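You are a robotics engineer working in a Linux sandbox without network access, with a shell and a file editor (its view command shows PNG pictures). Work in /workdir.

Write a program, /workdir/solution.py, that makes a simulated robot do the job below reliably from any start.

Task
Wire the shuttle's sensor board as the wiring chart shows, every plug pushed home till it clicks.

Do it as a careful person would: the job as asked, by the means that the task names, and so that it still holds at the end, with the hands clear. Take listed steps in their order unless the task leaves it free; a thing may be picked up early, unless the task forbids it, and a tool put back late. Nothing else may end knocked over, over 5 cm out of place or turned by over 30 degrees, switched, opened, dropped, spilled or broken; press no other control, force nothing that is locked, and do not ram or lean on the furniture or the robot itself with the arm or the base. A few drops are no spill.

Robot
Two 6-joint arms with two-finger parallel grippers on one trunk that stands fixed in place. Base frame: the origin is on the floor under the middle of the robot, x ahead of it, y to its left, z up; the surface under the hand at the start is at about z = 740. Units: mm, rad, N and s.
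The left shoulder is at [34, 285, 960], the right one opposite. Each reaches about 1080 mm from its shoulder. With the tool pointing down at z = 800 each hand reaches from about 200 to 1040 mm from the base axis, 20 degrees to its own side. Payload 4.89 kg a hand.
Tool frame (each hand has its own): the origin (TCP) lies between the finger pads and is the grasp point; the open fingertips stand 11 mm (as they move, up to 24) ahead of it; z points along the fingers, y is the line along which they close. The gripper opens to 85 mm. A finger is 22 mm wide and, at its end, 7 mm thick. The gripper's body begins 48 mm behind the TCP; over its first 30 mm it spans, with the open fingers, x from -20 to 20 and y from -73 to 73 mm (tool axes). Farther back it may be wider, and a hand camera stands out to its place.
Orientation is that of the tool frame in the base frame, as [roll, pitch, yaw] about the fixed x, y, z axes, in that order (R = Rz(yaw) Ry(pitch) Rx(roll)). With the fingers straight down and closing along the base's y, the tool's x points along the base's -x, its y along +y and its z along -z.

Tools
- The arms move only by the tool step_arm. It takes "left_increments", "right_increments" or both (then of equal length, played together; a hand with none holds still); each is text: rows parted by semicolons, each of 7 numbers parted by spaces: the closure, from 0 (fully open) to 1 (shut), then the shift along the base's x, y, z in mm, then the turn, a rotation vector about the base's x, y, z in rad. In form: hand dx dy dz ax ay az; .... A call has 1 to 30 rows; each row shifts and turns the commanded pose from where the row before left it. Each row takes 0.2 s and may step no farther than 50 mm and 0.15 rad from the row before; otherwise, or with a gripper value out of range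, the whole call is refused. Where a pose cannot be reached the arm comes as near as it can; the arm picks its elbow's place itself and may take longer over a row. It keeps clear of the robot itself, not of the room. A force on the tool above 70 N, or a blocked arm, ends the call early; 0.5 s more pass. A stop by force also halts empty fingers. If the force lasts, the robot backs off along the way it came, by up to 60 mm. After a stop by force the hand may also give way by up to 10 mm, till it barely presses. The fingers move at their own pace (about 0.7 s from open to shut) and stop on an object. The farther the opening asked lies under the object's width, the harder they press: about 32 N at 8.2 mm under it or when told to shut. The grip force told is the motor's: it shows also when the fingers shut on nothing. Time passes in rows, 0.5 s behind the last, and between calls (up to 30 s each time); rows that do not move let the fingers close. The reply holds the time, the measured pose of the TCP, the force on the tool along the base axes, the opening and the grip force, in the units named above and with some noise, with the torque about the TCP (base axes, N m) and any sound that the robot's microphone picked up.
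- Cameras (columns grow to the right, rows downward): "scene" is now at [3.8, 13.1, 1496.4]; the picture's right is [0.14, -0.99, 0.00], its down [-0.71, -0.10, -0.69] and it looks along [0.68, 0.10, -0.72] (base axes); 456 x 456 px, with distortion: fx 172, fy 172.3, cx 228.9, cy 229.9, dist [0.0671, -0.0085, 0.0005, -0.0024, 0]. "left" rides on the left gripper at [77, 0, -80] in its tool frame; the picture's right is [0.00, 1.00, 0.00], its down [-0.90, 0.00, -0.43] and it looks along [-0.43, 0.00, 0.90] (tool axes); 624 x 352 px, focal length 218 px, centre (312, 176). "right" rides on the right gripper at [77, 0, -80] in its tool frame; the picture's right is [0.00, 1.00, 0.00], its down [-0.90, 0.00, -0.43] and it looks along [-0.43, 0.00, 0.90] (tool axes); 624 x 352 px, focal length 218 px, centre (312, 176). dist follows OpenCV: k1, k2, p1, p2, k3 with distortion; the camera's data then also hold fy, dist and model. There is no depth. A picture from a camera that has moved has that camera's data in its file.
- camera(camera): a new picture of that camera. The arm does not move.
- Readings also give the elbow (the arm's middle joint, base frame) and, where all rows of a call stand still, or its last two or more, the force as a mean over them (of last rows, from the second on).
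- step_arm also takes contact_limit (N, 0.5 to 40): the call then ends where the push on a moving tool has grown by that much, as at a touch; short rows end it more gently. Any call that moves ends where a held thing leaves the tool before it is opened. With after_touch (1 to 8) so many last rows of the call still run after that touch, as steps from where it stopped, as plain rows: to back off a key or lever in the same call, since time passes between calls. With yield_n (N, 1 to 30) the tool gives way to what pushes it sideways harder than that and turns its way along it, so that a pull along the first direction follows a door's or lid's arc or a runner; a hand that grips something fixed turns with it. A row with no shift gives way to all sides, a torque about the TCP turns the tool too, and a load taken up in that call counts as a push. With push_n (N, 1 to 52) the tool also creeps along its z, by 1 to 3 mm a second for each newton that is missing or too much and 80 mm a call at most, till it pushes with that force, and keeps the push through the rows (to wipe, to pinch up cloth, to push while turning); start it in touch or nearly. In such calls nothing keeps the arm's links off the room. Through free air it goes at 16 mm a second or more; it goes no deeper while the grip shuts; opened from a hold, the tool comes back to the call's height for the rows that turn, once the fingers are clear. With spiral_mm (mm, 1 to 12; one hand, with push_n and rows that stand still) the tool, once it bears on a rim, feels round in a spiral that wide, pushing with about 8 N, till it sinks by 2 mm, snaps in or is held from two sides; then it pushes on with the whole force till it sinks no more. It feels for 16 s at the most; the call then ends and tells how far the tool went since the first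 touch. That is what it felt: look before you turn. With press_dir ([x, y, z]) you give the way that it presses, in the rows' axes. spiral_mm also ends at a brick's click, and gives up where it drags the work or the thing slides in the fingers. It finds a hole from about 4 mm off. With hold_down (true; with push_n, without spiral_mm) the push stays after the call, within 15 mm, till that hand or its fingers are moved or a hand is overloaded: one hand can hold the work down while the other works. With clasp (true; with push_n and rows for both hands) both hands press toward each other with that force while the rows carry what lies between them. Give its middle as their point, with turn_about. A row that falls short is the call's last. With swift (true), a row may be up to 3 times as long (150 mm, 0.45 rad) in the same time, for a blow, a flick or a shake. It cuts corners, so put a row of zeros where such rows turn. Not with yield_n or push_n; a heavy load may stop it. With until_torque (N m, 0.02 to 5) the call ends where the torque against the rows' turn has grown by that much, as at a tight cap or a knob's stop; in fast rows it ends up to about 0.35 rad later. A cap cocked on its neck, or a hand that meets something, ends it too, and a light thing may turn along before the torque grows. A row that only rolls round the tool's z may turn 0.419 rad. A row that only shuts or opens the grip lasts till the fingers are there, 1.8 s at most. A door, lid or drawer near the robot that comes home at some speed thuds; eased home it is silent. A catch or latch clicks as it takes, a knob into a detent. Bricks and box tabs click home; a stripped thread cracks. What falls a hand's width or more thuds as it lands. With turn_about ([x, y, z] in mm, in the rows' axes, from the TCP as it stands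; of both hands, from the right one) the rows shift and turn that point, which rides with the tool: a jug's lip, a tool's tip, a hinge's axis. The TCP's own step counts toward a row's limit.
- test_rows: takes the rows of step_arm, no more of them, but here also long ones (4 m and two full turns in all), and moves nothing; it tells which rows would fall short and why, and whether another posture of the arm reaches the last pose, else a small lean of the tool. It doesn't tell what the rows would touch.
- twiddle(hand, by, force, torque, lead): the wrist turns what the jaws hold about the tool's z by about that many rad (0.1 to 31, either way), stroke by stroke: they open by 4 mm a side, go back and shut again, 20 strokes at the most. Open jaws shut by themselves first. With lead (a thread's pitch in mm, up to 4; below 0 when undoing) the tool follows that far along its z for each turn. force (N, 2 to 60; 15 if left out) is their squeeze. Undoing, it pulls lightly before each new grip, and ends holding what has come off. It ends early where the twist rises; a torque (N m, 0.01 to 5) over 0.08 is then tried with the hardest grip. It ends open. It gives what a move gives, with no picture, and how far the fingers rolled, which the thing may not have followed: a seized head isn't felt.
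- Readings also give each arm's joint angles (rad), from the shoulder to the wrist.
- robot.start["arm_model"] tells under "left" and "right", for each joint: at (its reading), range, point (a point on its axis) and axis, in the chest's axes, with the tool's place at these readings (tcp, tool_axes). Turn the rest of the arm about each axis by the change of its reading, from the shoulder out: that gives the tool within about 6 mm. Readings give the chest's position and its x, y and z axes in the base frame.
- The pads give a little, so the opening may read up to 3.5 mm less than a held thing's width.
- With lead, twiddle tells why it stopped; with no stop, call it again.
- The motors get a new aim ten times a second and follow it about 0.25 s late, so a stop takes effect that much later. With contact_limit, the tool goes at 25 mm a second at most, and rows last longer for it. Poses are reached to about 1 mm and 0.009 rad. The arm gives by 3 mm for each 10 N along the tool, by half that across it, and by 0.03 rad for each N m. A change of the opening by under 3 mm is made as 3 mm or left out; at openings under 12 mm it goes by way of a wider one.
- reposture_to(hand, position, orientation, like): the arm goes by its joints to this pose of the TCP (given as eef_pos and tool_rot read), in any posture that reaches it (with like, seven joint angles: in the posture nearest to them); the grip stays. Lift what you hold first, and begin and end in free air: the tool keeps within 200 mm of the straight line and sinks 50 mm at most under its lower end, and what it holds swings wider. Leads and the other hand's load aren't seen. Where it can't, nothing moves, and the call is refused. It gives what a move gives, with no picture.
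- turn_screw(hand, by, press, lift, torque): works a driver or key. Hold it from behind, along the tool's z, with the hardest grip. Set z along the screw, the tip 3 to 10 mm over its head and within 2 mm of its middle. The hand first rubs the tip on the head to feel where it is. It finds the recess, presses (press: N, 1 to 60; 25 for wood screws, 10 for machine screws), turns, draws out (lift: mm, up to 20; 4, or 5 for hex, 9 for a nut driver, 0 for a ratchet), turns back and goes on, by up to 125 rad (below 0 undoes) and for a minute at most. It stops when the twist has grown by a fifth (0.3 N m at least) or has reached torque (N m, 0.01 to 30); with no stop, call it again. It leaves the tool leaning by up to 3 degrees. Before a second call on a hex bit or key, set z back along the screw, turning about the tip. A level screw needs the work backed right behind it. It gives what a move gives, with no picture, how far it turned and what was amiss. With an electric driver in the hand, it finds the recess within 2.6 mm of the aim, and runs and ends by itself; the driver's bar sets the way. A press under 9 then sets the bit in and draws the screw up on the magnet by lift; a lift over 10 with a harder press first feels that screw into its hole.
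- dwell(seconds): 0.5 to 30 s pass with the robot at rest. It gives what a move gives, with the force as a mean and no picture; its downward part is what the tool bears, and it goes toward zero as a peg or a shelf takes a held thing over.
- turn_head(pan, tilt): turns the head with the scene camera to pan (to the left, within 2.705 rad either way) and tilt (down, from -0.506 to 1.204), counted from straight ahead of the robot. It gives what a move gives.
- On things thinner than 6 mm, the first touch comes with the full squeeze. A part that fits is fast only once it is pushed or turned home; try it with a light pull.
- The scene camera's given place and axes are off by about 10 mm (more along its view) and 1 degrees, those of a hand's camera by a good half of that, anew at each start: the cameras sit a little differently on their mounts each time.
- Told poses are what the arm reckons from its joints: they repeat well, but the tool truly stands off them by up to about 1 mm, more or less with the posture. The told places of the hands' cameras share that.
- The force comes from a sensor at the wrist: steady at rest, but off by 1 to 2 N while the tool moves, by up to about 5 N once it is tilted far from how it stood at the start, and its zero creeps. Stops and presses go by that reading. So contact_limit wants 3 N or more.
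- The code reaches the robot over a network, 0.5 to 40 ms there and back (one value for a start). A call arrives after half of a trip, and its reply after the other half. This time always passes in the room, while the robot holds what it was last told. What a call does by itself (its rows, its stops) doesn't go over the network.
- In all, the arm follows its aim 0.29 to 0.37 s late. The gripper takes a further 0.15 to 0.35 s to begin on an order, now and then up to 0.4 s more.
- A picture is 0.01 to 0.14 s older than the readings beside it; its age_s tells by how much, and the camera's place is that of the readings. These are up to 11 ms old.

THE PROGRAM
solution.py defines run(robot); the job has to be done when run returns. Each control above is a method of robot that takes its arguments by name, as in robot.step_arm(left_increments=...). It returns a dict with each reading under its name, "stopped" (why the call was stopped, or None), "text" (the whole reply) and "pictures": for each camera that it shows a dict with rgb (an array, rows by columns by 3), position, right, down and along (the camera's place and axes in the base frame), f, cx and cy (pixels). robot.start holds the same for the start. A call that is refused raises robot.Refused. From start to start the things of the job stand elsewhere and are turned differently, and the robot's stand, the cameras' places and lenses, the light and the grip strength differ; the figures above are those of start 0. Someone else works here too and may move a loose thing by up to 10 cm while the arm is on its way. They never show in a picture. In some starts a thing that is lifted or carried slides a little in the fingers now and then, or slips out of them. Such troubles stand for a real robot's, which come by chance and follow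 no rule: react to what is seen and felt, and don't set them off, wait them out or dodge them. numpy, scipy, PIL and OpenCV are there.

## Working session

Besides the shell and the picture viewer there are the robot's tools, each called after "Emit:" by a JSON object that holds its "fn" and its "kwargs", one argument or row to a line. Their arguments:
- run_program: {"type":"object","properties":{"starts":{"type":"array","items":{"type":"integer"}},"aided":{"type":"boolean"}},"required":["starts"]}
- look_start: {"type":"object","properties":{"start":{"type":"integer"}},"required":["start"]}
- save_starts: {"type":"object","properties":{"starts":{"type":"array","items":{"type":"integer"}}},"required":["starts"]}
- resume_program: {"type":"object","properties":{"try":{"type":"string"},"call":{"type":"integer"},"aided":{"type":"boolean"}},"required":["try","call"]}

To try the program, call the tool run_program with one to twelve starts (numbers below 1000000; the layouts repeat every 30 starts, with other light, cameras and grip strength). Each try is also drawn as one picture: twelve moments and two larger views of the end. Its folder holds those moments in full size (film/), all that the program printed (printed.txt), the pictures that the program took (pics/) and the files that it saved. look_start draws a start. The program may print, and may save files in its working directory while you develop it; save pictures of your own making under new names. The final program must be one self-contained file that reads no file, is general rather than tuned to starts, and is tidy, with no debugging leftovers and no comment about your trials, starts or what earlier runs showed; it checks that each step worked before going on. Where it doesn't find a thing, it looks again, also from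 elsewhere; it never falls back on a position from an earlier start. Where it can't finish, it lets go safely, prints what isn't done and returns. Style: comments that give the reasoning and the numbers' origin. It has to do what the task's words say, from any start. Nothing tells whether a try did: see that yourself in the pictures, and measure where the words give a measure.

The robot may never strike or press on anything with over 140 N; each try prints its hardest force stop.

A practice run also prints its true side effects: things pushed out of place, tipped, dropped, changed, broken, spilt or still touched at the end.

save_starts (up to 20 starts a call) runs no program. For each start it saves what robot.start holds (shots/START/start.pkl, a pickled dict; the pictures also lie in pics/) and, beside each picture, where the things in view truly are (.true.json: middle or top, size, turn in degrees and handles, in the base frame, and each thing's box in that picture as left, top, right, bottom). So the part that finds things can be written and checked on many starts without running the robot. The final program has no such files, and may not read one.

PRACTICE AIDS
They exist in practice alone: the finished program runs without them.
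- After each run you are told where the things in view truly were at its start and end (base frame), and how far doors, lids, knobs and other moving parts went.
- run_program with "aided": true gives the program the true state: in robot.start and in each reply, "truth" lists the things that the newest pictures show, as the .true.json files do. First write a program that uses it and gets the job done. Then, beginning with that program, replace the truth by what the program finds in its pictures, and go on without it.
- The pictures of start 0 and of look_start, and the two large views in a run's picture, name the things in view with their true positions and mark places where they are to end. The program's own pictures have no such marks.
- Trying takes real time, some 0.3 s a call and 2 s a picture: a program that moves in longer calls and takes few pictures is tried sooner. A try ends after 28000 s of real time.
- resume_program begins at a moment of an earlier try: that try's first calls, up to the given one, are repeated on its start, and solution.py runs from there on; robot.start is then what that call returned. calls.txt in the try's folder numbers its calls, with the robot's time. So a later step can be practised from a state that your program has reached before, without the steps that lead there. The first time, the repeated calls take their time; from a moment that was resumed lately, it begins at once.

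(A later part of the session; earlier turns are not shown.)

View /workdir/view/a.png

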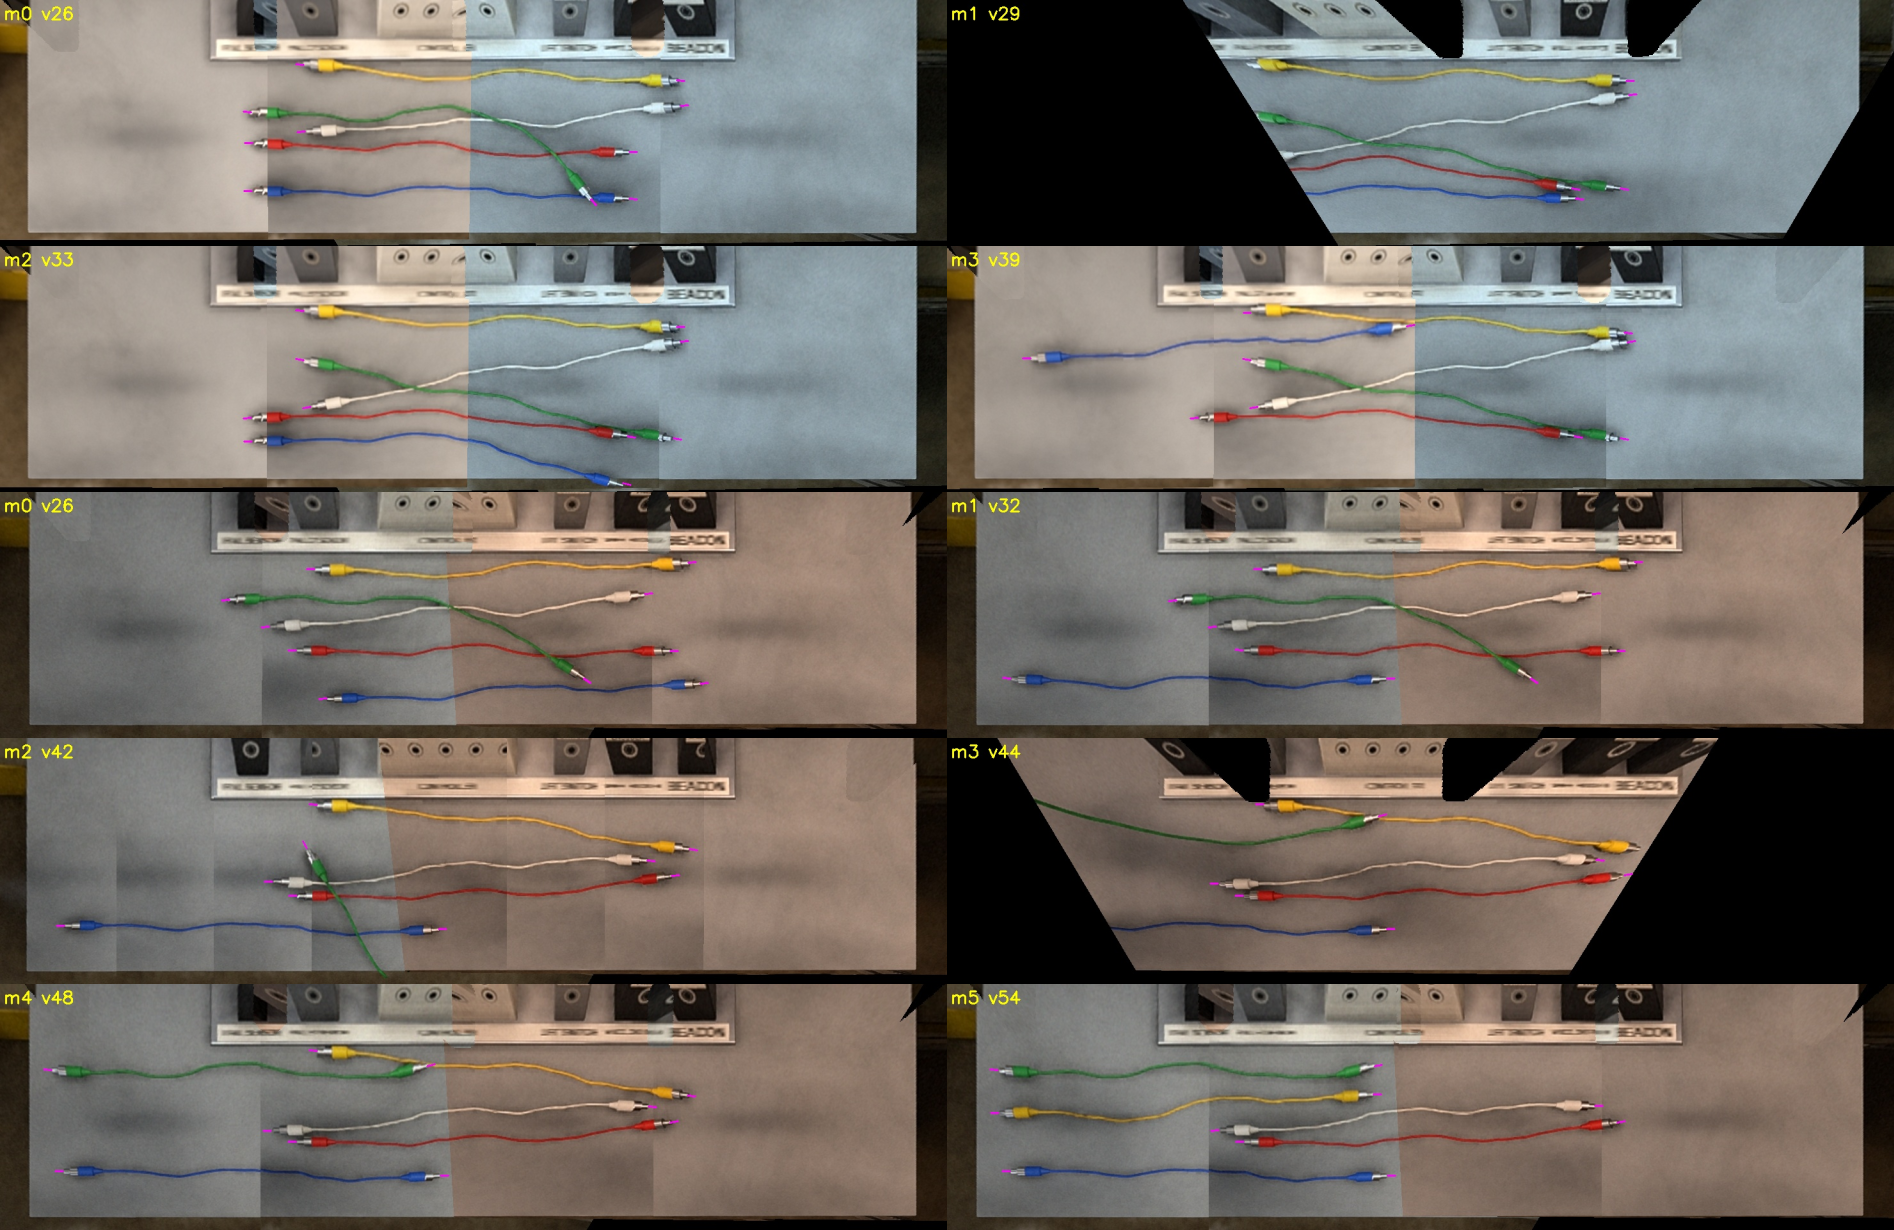

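```bash
cd /workdir && ls && wc -l src/*.py && cat src/60_job.py
```

```text
base.py
build.sh
core.py
dev.py
final.py
first_maps.pkl
lifts.py
log.txt
maps.py
mine.py
mine2.py
mine3.py
mine4.py
mine5.py
mont.py
old
patch9.py
pics
plan1.py
runs
shots
sim.sh
sim1.py
sol_backup.py
solution.py
src
src_v1
src_v10
src_v2
src_v3
src_v4
src_v6
src_v7
src_v8
src_v9
src_v9b
start0
summ.sh
t1.py
t10.py
t11.py
t2.py
t3.py
t4.py
t5.py
t6.py
t7.py
t8.py
t9.py
traces.pkl
track.py
util.py
view
x_198.py
x_chart.py
x_collect.py
x_dbg.py
x_relay.py
x_rescue.py
x_roll.py
x_stretch.py
x_survey.py
x_watch.py
  110 src/10_geom.py
  145 src/20_arm.py
  207 src/30_board.py
  257 src/40_table.py
  121 src/50_chart.py
  958 src/60_job.py
   59 src/dbg.py
 1857 total


# ---------------------------------------------------------------- handling the leads

GRIP_TILT = 0.2             # keeps the hand's body off the board while a plug goes in
KNUCKLES = (66.0, 20.0, 90.0)   # the hand's half width and half depth, and how far over the tips that is
UPRIGHT_FROM = 72.0         # the u from which the hand needn't lean away from the sensors
NEAR_HOLD = 80.0            # held this near its plug, a cord carries it; from farther it dangles and kinks
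FAR_HOLD = 170.0            # as far from its plug as a cord is ever held for a lift
HANDS_APART = 300.0         # leaves room for the two cameras, which stand out towards each other
PAST_MIDDLE = 140.0         # how far past the robot's middle an arm reaches, near the board
WRIST_TURN = 2.3            # how far the wrist safely turns either way
SEATED = PLUG_TIP - 12.5    # u of the middle of a plug's body when it is home
SIDEWAYS = 420.0            # how far to the side of its port a plugged lead reaches, less 15 mm of slack
SOCKET_OPENING = 26.0       # clears a seated plug by 5 mm, and its neighbours by 12
TIME_LIMIT = 3300.0         # s, some three times what the job takes
WAVE = 18.0                 # how far the waves of a cord stand off the line between its plugs
ROLL = 80.0                 # about as far as a nudged plug rolls
HANGING = 555.0             # held this high by one plug, a lead's other plug just leaves the table
OVER_CORDS = 2 * CORD_RADIUS + 0.8  # the height at which the fingertips pass over a cord on the table


class Lead:
    """A row of the chart: the lead's colour and the v of its two sockets."""

    def __init__(self, colour, port, sensor):
        self.colour, self.port, self.sensor = colour, port, sensor
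        self.side = 1 if sensor > port else -1
        self.lane = None        # where its left and right plug are to lie before it is plugged in
        self.lifted = 0         # the number of the lift that last moved it
        self.times_laid = 0     # in its lane
        self.times_parked = 0   # elsewhere
        self.kinked = False     # by a hold on its cord
        self.plugged = set()    # the v of the sockets that it is in
        self.failures = []      # spots at which taking or sweeping it came to nothing
        self.crowded = []       # spots at which its plug gives no firm hold
        self.misses = 0         # pushes that did not click

    def forget(self):
        self.failures, self.crowded, self.misses = [], [], 0


def among(spot, spots):
    return any(spot.distance(other) < 10 for other in spots)


def gap(way, other):
    return cdist(way.T, other.T).min()


def laid_out(u_left, u_right, v):
    """The left and the right plug of a straight lead with its middle at v."""
    slant = np.arcsin((u_left - u_right) / LEAD_LENGTH)
    half = LEAD_LENGTH / 2 * np.cos(slant)
    return [Spot(u_left, v + half, slant + np.pi / 2), Spot(u_right, v - half, slant - np.pi / 2)]


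class Hold:
    """A way to take a plug or a cord.

    The fingertips reach depth mm past its axis, and the hand leans away from the board by lean.
    """

    def __init__(self, spot, radius, opening, depth, lean=0.0, tilt=0.0):
        self.spot, self.radius, self.opening = spot, radius, opening
        self.depth, self.lean, self.tilt = depth, lean, tilt
        self.on_plug = radius == PLUG_RADIUS
        self.firm = self.on_plug and depth > 2.9
        # A thing that points at the robot is held back to front.
        self.flip = np.pi * (abs(spot.yaw) > WRIST_TURN)

    def fits(self, width):
        # The pads give, so the opening may read a little less than the thing's width.
        return 13.5 < width < 17.5 if self.on_plug else 0.8 < width < 6.5

    def at(self, spot, lean=0.0):
        """The same hold, with the thing at another spot."""
        moved = copy.copy(self)
        moved.spot, moved.lean = spot, lean
        return moved

    def back_from(self, end):
        """How far back along its lead from an end this hold is, with 10 mm for the cord's bends."""
        return 0.0 if self.on_plug else self.spot.distance(end) + 10

    def clearance(self):
        """How far the open fingertips' lowest edge is over the table while the thing lies on it."""
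        return (self.radius - self.depth - PAD_HALF_WIDTH * np.sin(self.tilt)
                - (self.opening / 2 + PAD_THICKNESS) * np.sin(self.lean))

    def pose(self, board, lift=0.0, back=0.0):
        """The hand's pose with the held thing lift mm over the table, drawn back along the fingers."""
        yaw = wrap(self.spot.yaw + self.flip)
        angles = board.yaw + yaw, self.tilt, -np.sign(yaw) * self.lean
        axis = board.point(self.spot.u, self.spot.v, TABLE_Z + self.radius + lift)
        return np.r_[axis - (finger_reach(16.0) - self.depth + back) * tool_axes(*angles)[:, 2], angles]


def set_openings(openings, rows=1):
    for arm, opening in openings.items():
        arm.opening = opening
    play({arm: np.zeros((rows, 6)) for arm in openings})


def let_go(holds):
    """Opens the fingers and leaves them round the things for 2 s, in which these stop rolling."""
    if holds:
        set_openings({arm: hold.opening for arm, hold in holds.items()}, rows=10)
        move({arm: [arm.aim - np.r_[40 * arm.axes[:, 2], 0, 0, 0]] for arm in holds}, stride=15)


class Wiring:
    """The job.

    The cords are springy, a plug's shoulder hooks any cord that it is dragged across, and a nudged
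    lead may roll off the table. So the leads are first lifted by both ends, topmost first, into lanes
    on their sensors' side. Then they are plugged in, the front lane first: the loop that a lead
    makes swings outward, where by then no loose lead is left.
    """

    def __init__(self, robot):
        self.arms = [Arm(robot, "left"), Arm(robot, "right")]
        self.board, self.edges, self.leads = None, None, []

    # ------------------------------------------------------------ looking

    def arm_for(self, *poses):
        """The arm that reaches all the poses best; the other one gets out of its way."""
        other, arm = sorted(self.arms, key=lambda arm: min(map(arm.reaches, poses)))
        other.rest()
        return arm

    def views_from_above(self, vs):
        """From here each arm's camera sees from the sockets to the table's front edge."""
        if self.arms[0].reply["time"] > TIME_LIMIT:
            raise Unfinished("the leads will not come right")
        for arm in vs:
            arm.opening = FULL_OPENING
        hop({arm: self.board.pose(165, v, 970) for arm, v in vs.items()})
        return [arm.look() for arm in vs]

    def table_near(self, v):
        table = Table(self.board, self.views_from_above({self.arm_for(self.board.pose(165, v, 970)): v}), self.edges)
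        dbg_table(table)
        return table

    def whole_table(self):
        """The table from four places, or from four more if a loose plug is not seen from those."""
        views = []
        for places in (((130, -480), (440, -170)), ((590, -20), (285, -325))):
            views += [view for vs in places for view in self.views_from_above(dict(zip(self.arms, vs)))]
            self.edges = self.edges or Table(self.board, views).edges()
            table = Table(self.board, views, self.edges)
            if all(len(table.plugs[lead.colour]) + len(lead.plugged) >= 2 for lead in self.leads):
                break
        dbg_table(table)
        return table

    # ------------------------------------------------------------ where a lead can be taken

    def from_edge(self, spot):
        front, right, left = self.edges
        return min(front - spot.u, spot.v - right, left - spot.v)

    def lean_needed(self, spot, arms, tilt=0.0):
        """How far one of these hands must lean to reach the spot and keep 4 mm off the sensors, or None."""
        if self.from_edge(spot) <= 2:
            return None
        beside = max(spot.v - self.board.sensors[0], self.board.sensors[-1] - spot.v) > 125
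        width, depth, height = KNUCKLES
        for lean in (0.0, 0.1, 0.15, 0.2, 0.25, 0.3, 0.35):
            bulge = (abs(np.sin(spot.yaw)) * (width * np.cos(lean) - height * np.sin(lean))
                     + abs(np.cos(spot.yaw)) * depth)
            # A finger must not come down on the base plate, nor the camera face the board.
            clear = (spot.u > max(bulge + 4, PLATE_EDGE + (7 if lean > 0.22 else 20))
                     and (spot.u > 110 or abs(spot.yaw) < WRIST_TURN))
            pose = Hold(spot, 0.0, 0.0, 0.0, lean, tilt).pose(self.board)
            if (beside or clear) and any(arm.reaches(pose) > 2 for arm in arms):
                return lean
        return None

    def obstacles(self, table, lead, plug=None):
        """What lies higher than a cord, and the other leads' cords."""
        cords = table.other_cords(lead.colour)
        raised = np.zeros_like(cords)
        for v in (v for other in self.leads for v in other.plugged):
            raised |= np.hypot(table.U, table.V - v) < 125
        # A cord leaves its socket 50 mm up, where the hand is some 10 mm wider than at its tips.
        raised = cv2.dilate((raised & cords).astype(np.uint8), np.ones((21, 21), np.uint8)) > 0
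        return table.other_plugs(plug) | raised, cords

    def plug_hold(self, table, lead, plug, arms, margin=2, tilt=0.0):
        """A firm hold if the plug lies flat and free, a shallow one over cords beside it, or None."""
        lean = self.lean_needed(plug, arms, tilt) if plug.score and not among(plug, lead.failures) else None
        if lean is None:
            return None
        high, cords = self.obstacles(table, lead, plug)
        opening = 22.0 if lean else 24.0
        size = PAD_HALF_WIDTH + margin, PAD_HALF_WIDTH + margin, opening / 2 + PAD_THICKNESS + margin
        if table.touches(high, plug, *size) or table.touches(cords, plug, 10, 10, 4):
            return None
        # The fingertips' lowest edge stays a mm over the table, or over the cords.
        floor = 1.0
        if among(plug, lead.crowded) or table.touches(cords, plug, *size) or table.touches(cords, plug, 20, 28, 7):
            floor, tilt = OVER_CORDS, 0.0
        depth = Hold(plug, PLUG_RADIUS, opening, 0.0, lean, tilt).clearance() - floor
        return Hold(plug, PLUG_RADIUS, opening, depth, lean, tilt) if depth > 1.5 else None

    def cord_hold(self, table, lead, near, arms, within, margin=2):
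        """A hold on the free stretch of cord that is nearest to a spot and points its way, or None."""
        high, cords = self.obstacles(table, lead)
        size = 12 + margin, 12 + margin, 15 + margin
        for spot in sorted(table.cord_spots(lead.colour), key=near.distance):
            if spot.distance(near) > within:
                break
            if np.cos(spot.yaw - near.yaw) < 0:
                spot = spot.turned(np.pi)
            # Where the cord rises to a socket, the fingers would miss it.
            lean = self.lean_needed(spot, arms)
            if (lean is None or among(spot, lead.failures) or table.touches(high, spot, *size)
                    or any(np.hypot(spot.u, spot.v - v) < 160 for v in lead.plugged)):
                continue
            hold = Hold(spot, CORD_RADIUS, 16.0, 0.0, lean)
            # From a plug on the base plate it comes down through the air, over any other cord.
            if lean <= 0.3 and table.comes_off_plate(lead.colour, spot):
                hold.depth = hold.clearance() - OVER_CORDS
                return hold
            # On the table it is too thin for fingers that lean more than slightly.
            if lean <= 0.1 and not table.touches(cords, spot, *size):
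                hold.depth = CORD_RADIUS - 0.6 - 10 * lean
                return hold
        return None

    def end_hold(self, table, lead, end, arms, within, margin=2):
        """A hold on an end of a lead, by its plug if that can be had."""
        return (self.plug_hold(table, lead, end, arms, margin)
                or self.cord_hold(table, lead, end, arms, within, margin))

    # ------------------------------------------------------------ single actions

    def check_hold(self, arm, lead, hold):
        """What a close look makes of a planned hold: the thing may have rolled or been moved."""
        table = Table(self.board, [arm.look()], self.edges)
        plugs = [plug for plug in table.plugs[lead.colour] if plug.distance(hold.spot) < 120]
        if hold.on_plug and plugs:
            if not hold.firm and not hold.lean:
                # From close by, the fingers may hide the cord that was seen beside the plug.
                lead.crowded.append(hold.spot)
            found = (self.plug_hold(table, lead, plugs[0], [arm], 0, hold.tilt)
                     or self.cord_hold(table, lead, plugs[0], [arm], 100))
        else:
            found = self.cord_hold(table, lead, hold.spot, [arm], 60, 0)
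        dbg('take', lead.colour, hold, '->', found)
        if not found or abs(wrap(found.spot.yaw - hold.spot.yaw)) > 0.7:
            return None
        found.flip = hold.flip
        return found

    def descend(self, holds):
        """Lowers the open fingers round the things; the arms that met something on the way."""
        for arm, hold in holds.items():
            arm.opening = hold.opening
        move({arm: [hold.pose(self.board, back=22)] for arm, hold in holds.items()})
        for arm in holds:
            arm.trim()
        poses = {arm: hold.pose(self.board) for arm, hold in holds.items()}
        if stopped := move({arm: [pose] for arm, pose in poses.items()}, stride=4, contact_limit=5):
            dbg('touched', stopped[:40], [arm.position - pose[:3] for arm, pose in poses.items()])
            # A touch within the last mm is the table's.
            if blocked := [arm for arm, pose in poses.items() if arm.position[2] > pose[2] + 1.2]:
                return [arm for arm in blocked if f"{arm.name} hand" in stopped] or blocked
            move({arm: [hold.pose(self.board, back=0.8)] for arm, hold in holds.items()})
        return []

    def take(self, plans, firm=False):
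        """Grips each arm's lead by its planned hold, all at once; the holds as made, or None.

        A lead's free end often rolls when the other end is gripped or let go, so a hand that has
< truncated lines 352-776 >
...[k] for k, lead in enumerate(leads)]
            holds = [self.end_hold(table, lead, end, [arm], FAR_HOLD) for arm, lead, end in zip(self.arms, leads, ends)]
            if all(holds) and holds[0].spot.v - holds[1].spot.v > HANDS_APART:
                # The farther they already stand out on those sides, the less has to slide through.
                options.append((ends[0].v - ends[1].v, leads, ends, holds))
        if not options:
            return self.loosen(table, pair[0], min(table.ends(pair[0].colour), key=lambda end: end.u))
        _, leads, ends, holds = max(options, key=lambda option: option[0])
        dbg('pull apart', [lead.colour for lead in leads])
        if not (holds := self.take(dict(zip(self.arms, zip(leads, holds))))):
            return
        others = [table.cords[lead.colour] for lead in self.leads if lead not in leads]
        room = ndimage.distance_transform_edt(~np.any(others, axis=0))
        goals = {}
        for arm, end in zip(self.arms, ends):
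            # The plug that trails must stay within the other arm's reach.
            v = np.clip(arm.side * (LEAD_LENGTH + PAST_MIDDLE - 40) - self.board.origin[1], right + 60, left - 60)
            u = max(np.arange(UPRIGHT_FROM + 10, front - 70, 5), key=lambda u: np.minimum(
                table.read(room, np.linspace(end.u, u), np.linspace(end.v, v)), 30).mean() - 0.02 * abs(u - end.u))
            goals[arm] = Spot(u, v - arm.side * holds[arm].spot.distance(end), arm.side * np.pi / 2)
        self.carry(holds, goals, 25)

    def arc(self, hold, low, pivot):
        """The poses that raise a held plug from a spot to high over another, about which the lead pivots.

        The fingers tilt up on the way, so that the cord hangs from the plug without a sharp bend.
        """
        poses = []
        for angle in np.linspace(0, np.pi / 2, 9):
            out, up = np.cos(angle) ** 1.5, np.sin(angle) ** 1.5
            held = hold.at(Spot(pivot.u + out * (low.u - pivot.u), pivot.v + out * (low.v - pivot.v), out * low.yaw))
            held.tilt = min(1.0, 2 * up)
            poses.append(held.pose(self.board, 5 + HANGING * up))
        return poses + [poses[-1] + np.r_[45 * UP, 0, 0, 0]]

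    def hoist(self, table, lead, holds, kept, lost, waiting):
        """Draws a lead up by the one hand that holds it, and lowers it till the other hand can take the lost end."""
        (arm, hold), = holds.items()
        other, = (other for other in self.arms if other is not arm)
        places, _ = self.place_for(table, lead, waiting, [LEAD_LENGTH, 0.0][::arm.side])
        if not places:
            return let_go(holds)
        self.note_lift(lead, places)
        lead.kinked = True
        goals = dict(zip(self.arms, places))
        goals[arm] = Spot(*goals[arm].at(-hold.back_from(kept)), goals[arm].yaw)
        dbg('hoist', lead.colour, lost, hold, list(goals.values()))
        other.rest()
        arm.move(*self.arc(hold, hold.spot, lost), *self.arc(hold, goals[arm], goals[other])[:2:-1],
                 stride=20, contact_limit=12)
        self.take_other_end(lead, holds, goals[other])
        self.carry({arm: hold.at(goals[arm]) for arm, hold in holds.items()}, goals, 60,
                   stretch=10.0 * (len(holds) == 2 and hold.on_plug))

    def rescue(self, table, lead, waiting):
        """Hoists a lead that hangs off the table, runs behind the board or lies doubled up; False if it can't be."""
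        ends = table.ends(lead.colour)
        for kept, lost in (ends, ends[::-1]):
            gone = not lost.score and (lost.u <= 0 or self.from_edge(lost) <= 10)
            if (kept.score and (gone or kept.distance(lost) < HANDS_APART)
                    and (hold := self.end_hold(table, lead, kept, self.arms, NEAR_HOLD)) and not hold.flip):
                arm = self.arm_for(hold.pose(self.board), self.arc(hold, hold.spot, lost)[-1])
                if holds := self.take({arm: (lead, hold)}):
                    self.hoist(table, lead, holds, kept, lost, waiting)
                return True
        return False

    def worse_end(self, table, lead):
        """The end of a lead that is about to fall off the table, or else the one that is harder to take."""
        ends = table.ends(lead.colour)
        holds = [self.end_hold(table, lead, end, [arm], FAR_HOLD) for arm, end in zip(self.arms, ends)]
        left, right = ((self.from_edge(end) < 25, end.distance(hold.spot) if hold else np.inf)
                       for end, hold in zip(ends, holds))
        return ends[int(right > left)]

    def is_falling(self, table, lead):
        return min(map(self.from_edge, table.ends(lead.colour))) < 25

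    def is_hanging(self, table, lead):
        return any(not end.score and self.from_edge(end) <= 10 for end in table.ends(lead.colour))

    def is_exposed(self, table, lead, ways):
        """Whether a lead that still lies as it was found could be nudged off the table by work on the others."""
        others = [other for other in ways if other is not lead]
        plugs = [plug for other in others for plug in table.plugs[other.colour]]
        if lead.lifted or any(table.rests_on(plug, lead.colour) for plug in plugs):
            return False
        behind = [other for other in others if ways[other][0].mean() < ways[lead][0].mean()]
        return (ways[lead][0, [0, -1]].max() > self.edges[0] - ROLL
                or any(table.rests_on(plug, other.colour) for other in behind for plug in table.plugs[lead.colour]))

    def crossings(self, table, ways, waiting):
        """The pairs (upper, lower) of leads that cross; both ways round for two that cannot be lifted apart."""
        pairs = {}
        for upper, lower in itertools.permutations(ways, 2):
            way = ways[lower]
            # A plain crossing covers 2 to 8 points of the lower one's way; wound leads run on together.
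            if (covered := table.covered(lower.colour, upper.colour, way)) > 1.0:
                # An end that is pinned down within 130 mm swings when it is freed, which it must not at the edge.
                pinned = any(self.from_edge(end) < 60 and table.covered(lower.colour, upper.colour, near) > 1.0
                             for end, near in zip(table.ends(lower.colour), (way[:, :65], way[:, -65:])))
                pairs[upper, lower] = covered
                if (covered > 9 or pinned) and not (self.is_falling(table, upper) or self.is_hanging(table, lower)):
                    pairs.setdefault((lower, upper), covered)
                    dbg('bound', upper.colour, lower.colour, 'pinned' * pinned)
        # A cord that was laid down against another, or across a pin, may lie on it without that showing.
        for upper, lower in itertools.product(ways, waiting):
            pins = [plug.at(np.arange(0, PLUG_TIP, 2)) for plug in table.plugs[lower.colour]]
            if (upper.lifted > lower.lifted and (lower, upper) not in pairs
                    and gap(ways[upper], np.hstack([ways[lower], *pins])) < 2 * CORD_RADIUS + 1):
                pairs.setdefault((upper, lower), 0.0)
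        return pairs

    def improve(self, table, ways, waiting):
        """Makes the next move towards the lanes; ways holds the trace of each lead."""
        # Whatever lies on a hanging lead may be all that keeps it from falling, so that stays till it is held.
        if any(self.rescue(table, lead, waiting) for lead in ways if self.is_hanging(table, lead)):
            return
        covers = self.crossings(table, ways, waiting)
        uppers = [upper for upper, _ in covers]
        free = [lead for lead in ways if all(lead is not lower for _, lower in covers)]
        falling = [lead for lead in free if self.is_falling(table, lead)]
        due = uppers or (self.blockers(table, waiting[0]) + self.neighbours(table, waiting[0], waiting)
                         + [lead for lead in waiting if not self.blockers(table, lead)])
        movers = falling or [lead for lead in free if lead in due]
        exposed = [lead for lead in free if self.is_exposed(table, lead, ways)]
        # A lead that has to be dragged or pushed would set those beside it rolling, so they go first.
        beside = [lead for lead in free if lead not in movers and lead.times_parked < 3
                  and any(gap(ways[lead], ways[mover]) < 30 for mover in movers)]
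        dbg('covers', {a.colour[0] + b.colour[0]: round(float(x), 1) for (a, b), x in covers.items()},
            *(name + ':' + ''.join(lead.colour[0] for lead in group) for name, group in
              (('falling', falling), ('exposed', exposed), ('movers', movers), ('beside', beside)) if group))
        for group in [movers] if falling else [exposed, movers, beside]:
            # The end of a lead that crosses another must not be dragged free, so there a far hold has to do.
            plans = {lead: plan for lead in group if (plan := self.plan_lift(
                table, lead, waiting, FAR_HOLD if lead in uppers + falling else NEAR_HOLD))}
            lead = min(plans, key=lambda lead: plans[lead][0], default=None)
            # A lead that is not due only goes if there is a fair place for it.
            if lead and (group is movers or plans[lead][0] < 70):
                _, planned, goals = plans[lead]
                dbg('chosen', lead.colour, round(plans[lead][0]))
                if not self.lift_off(table, planned, waiting) and (holds := self.take(planned)):
                    self.lift(lead, ways[lead], holds, goals)
                return
        if not movers:
            return self.pull_apart(table, max(covers, key=lambda pair: min(covers[pair], covers.get(pair[::-1], 0))))
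        lead = min(movers, key=lambda lead: len(lead.failures))
        if not self.rescue(table, lead, waiting):
            self.loosen(table, lead, self.worse_end(table, lead))

    def lay_out(self):
        """Undoes all crossings, then brings the leads to their lanes, the last to be plugged in first."""
        table = self.whole_table()
        self.plan_lanes()
        for _ in range(6 * len(self.leads)):
            ways = {lead: table.trace(lead.colour) for lead in self.leads if table.cords[lead.colour].any()}
            waiting = [lead for lead in reversed(ways) if not self.in_lane(table, lead)]
            if not waiting:
                return
            self.improve(table, ways, waiting)
            table = self.whole_table()

    # ------------------------------------------------------------ plugging in

    @staticmethod
    def loose_end(table, lead):
        """The end of a lead that is next to be plugged in: its plug, or where its cord is last seen."""
        if lead.plugged:
            return table.free_end(lead.colour, Spot(PLATE_EDGE, *lead.plugged, 0.0))
        return max(table.ends(lead.colour)[::-lead.side], key=lambda end: end.score > 0)

    def connect_both(self, lead):
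        """Plugs in a lead with a hand on each plug, if both can be had and each arm reaches its socket.

        That is the safer way: a free plug rolls like a wheel while the other one is turned to its socket.
        """
        views = self.views_from_above({arm: end.v for arm, end in zip(self.arms, lead.lane)})
        table = Table(self.board, views, self.edges)
        dbg_table(table)
        sockets = dict(zip(self.arms, sorted((lead.port, lead.sensor), reverse=True)))
        plans = {}
        for arm, plug in zip(self.arms, table.plugs[lead.colour]):
            # More tilt lets an arm reach some 20 mm farther, at the cost of a shallower grip.
            for tilt in (GRIP_TILT, GRIP_TILT + 0.1):
                hold = self.plug_hold(table, lead, plug, [arm], tilt=tilt)
                if (hold and hold.firm and not hold.flip
                        and arm.reaches(self.before_socket(hold, SEATED, sockets[arm])) > 14):
                    plans.setdefault(arm, (lead, hold))
        dbg('both', lead.colour, len(plans), [hold.tilt for _, hold in plans.values()])
        if len(plans) == 2 and (holds := self.take(plans, firm=True)):
            self.plug_in(lead, holds, sockets)

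    def connect(self, lead, v):
        """Brings the plug for the socket at v to where one hand can take it, and plugs it in."""
        for _ in range(12):
            if v in lead.plugged:
                return
            expected = lead.port + SIDEWAYS * lead.side if v == lead.sensor else lead.lane[lead.side > 0].v
            table = self.table_near(expected)
            plugs = [plug for plug in table.plugs[lead.colour] if abs(plug.v - expected) < 200]
            if not plugs:
                table = self.whole_table()
                if not table.cords[lead.colour].any():
                    return
            end = plugs[0] if plugs else self.loose_end(table, lead)
            hold = self.plug_hold(table, lead, end, self.arms, tilt=GRIP_TILT)
            dbg('connect', lead.colour, round(v), end, hold)
            if not hold or not hold.firm or hold.flip:
                self.loosen(table, lead, end)
                continue
            arm = self.arm_for(hold.pose(self.board), self.before_socket(hold, SEATED, v))
            if holds := self.take({arm: (lead, hold)}, firm=True):
                self.plug_in(lead, holds, {arm: v})

    def work(self):
        self.board, views = survey_board(self.arms)
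        self.leads = [Lead(*row) for row in read_chart(self.arms, self.board, views)]
        self.lay_out()
        for _ in range(3):
            for lead in self.leads:
                if not lead.plugged:
                    self.connect_both(lead)
                self.connect(lead, lead.port)
                self.connect(lead, lead.sensor)
            # A brush against a cord can unlatch its plug, so each one is tried once more at the end.
            for v, lead in sorted(((v, lead) for lead in self.leads for v in lead.plugged), key=lambda pair: pair[0]):
                if not self.press_home(v):
                    lead.plugged.remove(v)
            if all(len(lead.plugged) == 2 for lead in self.leads):
                break

    def clear_hands(self):
        """Sets down whatever is still held, and takes the hands away."""
        for arm in self.arms:
            arm.aim_as_measured()
            if not arm.opening:
                self.set_down({arm: Hold(Spot(0.0, 0.0, 0.0), PLUG_RADIUS, SOCKET_OPENING, 0.0)})
            arm.rest()

    def report(self):
        undone = [f"the {lead.colour} lead is not in its {what}" for lead in self.leads
                  for what, v in (("port", lead.port), ("sensor", lead.sensor)) if v not in lead.plugged]
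        if not self.leads:
            undone = ["no lead is plugged in"]
        print("Not done: " + "; ".join(undone) + "." if undone else "Done: all plugs are home.")


def run(robot):
    job = Wiring(robot)
    try:
        job.work()
    except (Unfinished, robot.Refused) as reason:
        print("Stopped:", reason)
    finally:
        job.report()
        job.clear_hands()
```

```bash
cd /workdir && sed -n 285,520p src/60_job.py
```

```text
            hop({arm: hold.pose(self.board, back=80) for arm, (_, hold) in plans.items()})
            found = {arm: self.check_hold(arm, *plan) for arm, plan in plans.items()}
            if refused := [arm for arm, hold in found.items() if not hold or (firm and not hold.firm)]:
                for arm in refused:
                    lead, hold = plans[arm]
                    (lead.crowded if found[arm] and found[arm].on_plug else lead.failures).append(hold.spot)
                break
            # Only what lies right under the hand is seen well enough, and is known to lie still.
            moved = any(hold.spot.distance(plans[arm][1].spot) > 12 for arm, hold in found.items())
            plans = {arm: (plans[arm][0], hold) for arm, hold in found.items()}
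            if moved:
                continue
            if not (failed := self.descend(found)):
                set_openings(dict.fromkeys(found, 0.0))
                failed = [arm for arm, hold in found.items() if not hold.fits(arm.width)]
                held.update({arm: hold for arm, hold in found.items() if arm not in failed})
            for arm, hold in found.items():
                plans[arm][0].kinked |= arm in held and not hold.on_plug
            if not failed:
                return held
            dbg('GRIP FAILED', [(arm.opening, arm.width) for arm in failed])
            # The next try is a shallower one, or one farther along the cord.
            for lead, hold in map(plans.get, failed):
                (lead.crowded if hold.firm and not among(hold.spot, lead.crowded) else lead.failures).append(hold.spot)
            plans = {arm: plan for arm, plan in plans.items() if arm not in held}
            let_go({arm: found[arm] for arm in plans})
        else:
            for lead, hold in plans.values():
                lead.failures.append(hold.spot)
        let_go(held)
        return None

    def carry(self, holds, goals, lift, sway=0.0, stretch=0.0):
        """Lifts what the arms hold and sets it down at their goals, or where the pull on it grows.

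        The hands go sway mm to the left as they rise, and back as they come down. Before that, each
        draws its end out by stretch for a moment.
        """
        there = {arm: hold.at(goals[arm], self.lean_needed(goals[arm], [arm]) or 0.0) for arm, hold in holds.items()}
        aside = np.r_[sway * self.board.left, 0, 0, 0]
        stopped = move({arm: [hold.pose(self.board, lift) + aside, there[arm].pose(self.board, lift) + aside]
                        for arm, hold in holds.items()}, stride=10, contact_limit=8)
        dbg('carried', list(goals.values()), sway or '', stopped, [arm.width for arm in holds])
        if stretch and not stopped:
            move({arm: [arm.aim + np.r_[stretch * heading(self.board.yaw + goals[arm].yaw), 0, 0, 0]] * 3 + [arm.aim]
                  for arm in holds}, stride=2)
            dbg('stretched')
        self.set_down(there, -aside)

    def set_down(self, holds, aside=0.0):
        """Lowers what the arms hold till it or the fingertips all but touch the table, and lets go."""
        move({arm: [np.r_[arm.aim[:2], hold.pose(self.board, max(0.5, 1.0 - hold.clearance()))[2], arm.aim[3:]] + aside]
              for arm, hold in holds.items()}, stride=5, contact_limit=5)
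        let_go(holds)

    def sweep(self, spot):
        """Pushes what lies at the spot away from the board with the sides of the fingers.

        Closing along the board, the hand is slim enough to get right in front of the sensors.
        """
        dbg('sweep', spot)

        def pose(u, height):
            fingers = Hold(Spot(u, spot.v, 0.0), 0.0, 12.0, -PAD_HALF_WIDTH * np.sin(0.25), tilt=0.25)
            return fingers.pose(self.board, height)

        # The fingers come down behind it, but no nearer than 7 mm to the sockets' faces.
        start, off_plate = max(spot.u - 28, 18.0), PLATE_EDGE + PAD_HALF_WIDTH + 3
        height = PLATE_HEIGHT + 1.5 if start < off_plate else 1.5
        arm = self.arm_for(pose(start, height))
        arm.opening = 12.0
        hop({arm: pose(start, 26.0)})
        arm.trim()
        if not arm.move(pose(start, height), stride=4, contact_limit=5):
            past = max(start, off_plate)
            arm.move(pose(past, height), pose(past + 8, 1.5), pose(max(past + 20, UPRIGHT_FROM), 1.5),
                     stride=2, contact_limit=10)
        arm.shift(40 * UP, stride=15)

    def free_spot(self, table, lead, end):
        """A clear place near an end of a lead where it could lie instead."""
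        front, right, left = self.edges
        room = ndimage.distance_transform_edt(table.seen & ~np.logical_or(*self.obstacles(table, lead, end)))
        wants = [(table.U > UPRIGHT_FROM + 20) & (table.U < front - 70)
                 & (table.V > right + 60) & (table.V < left - 60)]
        wants += [np.hypot(table.U, table.V - v) < LEAD_LENGTH - 50 for v in lead.plugged]
        if not lead.plugged:
            side = np.sign(end.v - max(table.ends(lead.colour), key=end.distance).v)
            wants.append(side * (table.V + self.board.origin[1]) > -PAST_MIDDLE)
        # The hand must not cross a cord on its way down from a socket.
        wants += [(table.V - v) * (end.v - v) > 0 for other in self.leads if other is not lead for v in other.plugged]
        merit = np.minimum(room, 45) - 0.15 * np.abs(np.hypot(table.U - end.u, table.V - end.v) - 40)
        # Where not all of that can be had, the first want counts most.
        cell = np.unravel_index((merit + 1000 * (np.sum(wants, axis=0) + 9 * wants[0])).argmax(), room.shape)
        return table.U[cell], table.V[cell]

    def shift_end(self, lead, hold, goal):
        arm = self.arm_for(hold.pose(self.board), hold.at(goal).pose(self.board))
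        if held := self.take({arm: (lead, hold)}):
            self.carry(held, {arm: goal}, 25)

    def haul_in(self, lead, hold):
        """Brings back the free half of a lead that hangs from its socket over the front edge.

        The edge is at about the lead's middle. Raised 180 mm and drawn in, that place stays within
        the cord's reach from the socket, and the plug comes up over the edge.
        """
        dbg('haul in', lead.colour, hold)
        anchor, = lead.plugged
        side = lead.side if abs(hold.spot.yaw) > WRIST_TURN else np.sign(hold.spot.yaw)
        high, goal = (Spot(120, anchor + side * v, side * np.pi / 2) for v in (160, 110))
        arm = self.arm_for(hold.pose(self.board), hold.at(goal).pose(self.board))
        if held := self.take({arm: (lead, hold)}):
            hold = held[arm]
            arm.move(hold.at(Spot(*hold.spot.at(-30), hold.spot.yaw)).pose(self.board, 30),
                     hold.at(high).pose(self.board, 180), stride=8, contact_limit=8)
            # Coming down, the hand draws back from the plug, or the cord would curl over it.
            self.carry({arm: hold.at(goal)}, {arm: goal}, 20)

    def loosen(self, table, lead, end):
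        """Moves an end of a lead that cannot be taken properly where it lies."""
        dbg('loosen', lead.colour, end)
        front, right, left = self.edges
        if hold := self.end_hold(table, lead, end, self.arms, 110 if lead.plugged else FAR_HOLD):
            if lead.plugged and not end.score and end.u > front - 15:
                return self.haul_in(lead, hold)
            u, v = self.free_spot(table, lead, end)
            yaw = np.clip(hold.spot.yaw, -1.7, 1.7) if hold.on_plug else hold.spot.yaw
            return self.shift_end(lead, hold, Spot(hold.spot.u + u - end.u, hold.spot.v + v - end.v, yaw))
        high, _ = self.obstacles(table, lead, end)
        for spot in (Spot(*end.at(along), 0.0) for along in (-3, -45, -90)):
            if 20 < spot.u < UPRIGHT_FROM and not (among(spot, lead.failures) or table.touches(high, spot, 0, 40, 15)):
                lead.failures.append(spot)
                return self.sweep(spot)
        # The end follows a pull along the cord: from the other end, unless that is plugged in.
        far = end if lead.plugged else max(table.ends(lead.colour), key=end.distance)
        if not (hold := self.end_hold(table, lead, far, self.arms, LEAD_LENGTH)):
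            return lead.forget()
        # Where the table has no room left for a pull, the cord is stiff enough for a push.
        room = min(far.v - right, left - far.v) - 50
        u, v = hold.spot.at(min(room, 90) if room > 30 and not lead.plugged else -70)
        self.shift_end(lead, hold, Spot(np.clip(u, UPRIGHT_FROM + 20, front - 80), v, hold.spot.yaw))

    def before_socket(self, hold, u, v, lift=0.0):
        """The hand's pose with the held plug u mm before the socket at v, and lift mm higher than that."""
        return hold.at(Spot(u, v, 0.0)).pose(self.board, self.board.origin[2] - TABLE_Z - PLUG_RADIUS + lift)

    def push(self, arm, hold, v):
        """Pushes the held plug into its socket; whether it came up against something.

        The catch takes 14 to 22 N; the arm's give lets the force grow gently beyond the seat.
        """
        arm.clicks = 0
        stopped = arm.move(self.before_socket(hold, SEATED - 11, v), stride=1.5, contact_limit=24)
        dbg('pushed', round(v), arm.clicks, arm.position - self.before_socket(hold, SEATED, v)[:3], arm.force, bool(stopped))
        return bool(stopped) or arm.force @ self.board.inward < -10

    def leave_socket(self, arm):
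        set_openings({arm: SOCKET_OPENING})
        arm.shift(50 * UP - 10 * self.board.inward, stride=15)

    def seat(self, arm, hold, v):
        """Pushes the held plug from right before its socket till it clicks, feeling for the hole if need be."""
        ready = arm.aim
        arm.trim()
        dbg_held(arm, self.board, v)
        self.push(arm, hold, v)
        if not arm.clicks and hold.fits(arm.width):
            arm.move(ready, stride=5)
            arm.wait(3, push_n=28, spiral_mm=6, press_dir=self.board.inward.tolist())
            arm.aim_as_measured()
            dbg('SPIRAL', v, arm.clicks, arm.position - ready[:3], arm.force)
        if not arm.clicks:
            arm.shift(-30 * self.board.inward, stride=10)
        return arm.clicks > 0

    def plug_in(self, lead, holds, sockets):
        """Plugs in the held plugs, the port's first. sockets tells the v for each arm.

        A plug that has to wait is carried along just over the table, so that the cord stays slack.
        """
        arm, *others = sorted(holds, key=lambda arm: sockets[arm] != lead.port)
        hold, v = holds[arm], sockets[arm]
        # It travels 30 mm higher than the sockets, so that it passes over the cords that leave them.
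        ways = {arm: [hold.pose(self.board, SOCKET_HEIGHT + 22), self.before_socket(hold, 95, v, 30),
                      self.before_socket(hold, PLUG_TIP + 20, v), self.before_socket(hold, PLUG_TIP + 4, v)]}
        aside = Spot(lead.lane[lead.side > 0].u, v + SIDEWAYS * lead.side, lead.side * np.pi / 2)
        waiting = {other: holds[other].at(aside) for other in others}
        for other, there in waiting.items():
            ways[other] = [holds[other].pose(self.board, 4) - np.r_[10 * lead.side * self.board.left, 0, 0, 0],
                           *[there.pose(self.board, 4)] * 3]
        if (stopped := move(ways, stride=15)) or not self.seat(arm, hold, v):
            dbg('LOST', stopped, [arm.width for arm in holds])
            if not stopped:
                # Laid back where it was taken, it can be seen and gripped afresh.
                move({arm: way[1::-1] for arm, way in ways.items()}, stride=15, contact_limit=8)
            # A plug that fails twice lies askew where it is, and has to be moved first.
            lead.misses += 1
            lead.crowded += [hold.spot] * (lead.misses > 1)
            return self.set_down(holds)
        lead.plugged.add(v)
        lead.forget()
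        self.leave_socket(arm)
        if waiting:
            arm.rest()
            self.plug_in(lead, waiting, sockets)

    def press_home(self, v):
        """Grips the plug in the socket at v again and pushes it; whether there is one and it is home."""
        hold = Hold(Spot(SEATED, v, 0.0), PLUG_RADIUS, SOCKET_OPENING, 6.0, tilt=GRIP_TILT)
        arm = self.arm_for(self.before_socket(hold, SEATED, v))
        # A plug that stands far out takes more than one stroke.
        for _ in range(3):
            arm.opening = hold.opening
            hop({arm: self.before_socket(hold, SEATED + 2, v, 25)})
            arm.trim()
            if not arm.move(self.before_socket(hold, SEATED + 2, v), stride=4, contact_limit=5):
                set_openings({arm: 0.0})
            there = hold.fits(arm.width)
            home = there and (self.push(arm, hold, v) or arm.clicks > 0)
            dbg('press', round(v), there, home, arm.width, 'CLICK' * arm.clicks)
            self.leave_socket(arm)
            if home or not there:
                break
        return home

    # ------------------------------------------------------------ laying the leads out

    def plan_lanes(self):
        """Puts the leads in the order in which they are plugged in, and gives each its lane.

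        A plug that travels over a cord under which its own cord passes would tangle with it. So the
        inner sensors come first, and each inner plug waits on its own side of its port.
        """
        front, right, left = self.edges
        room = {1: left, -1: -right}
```

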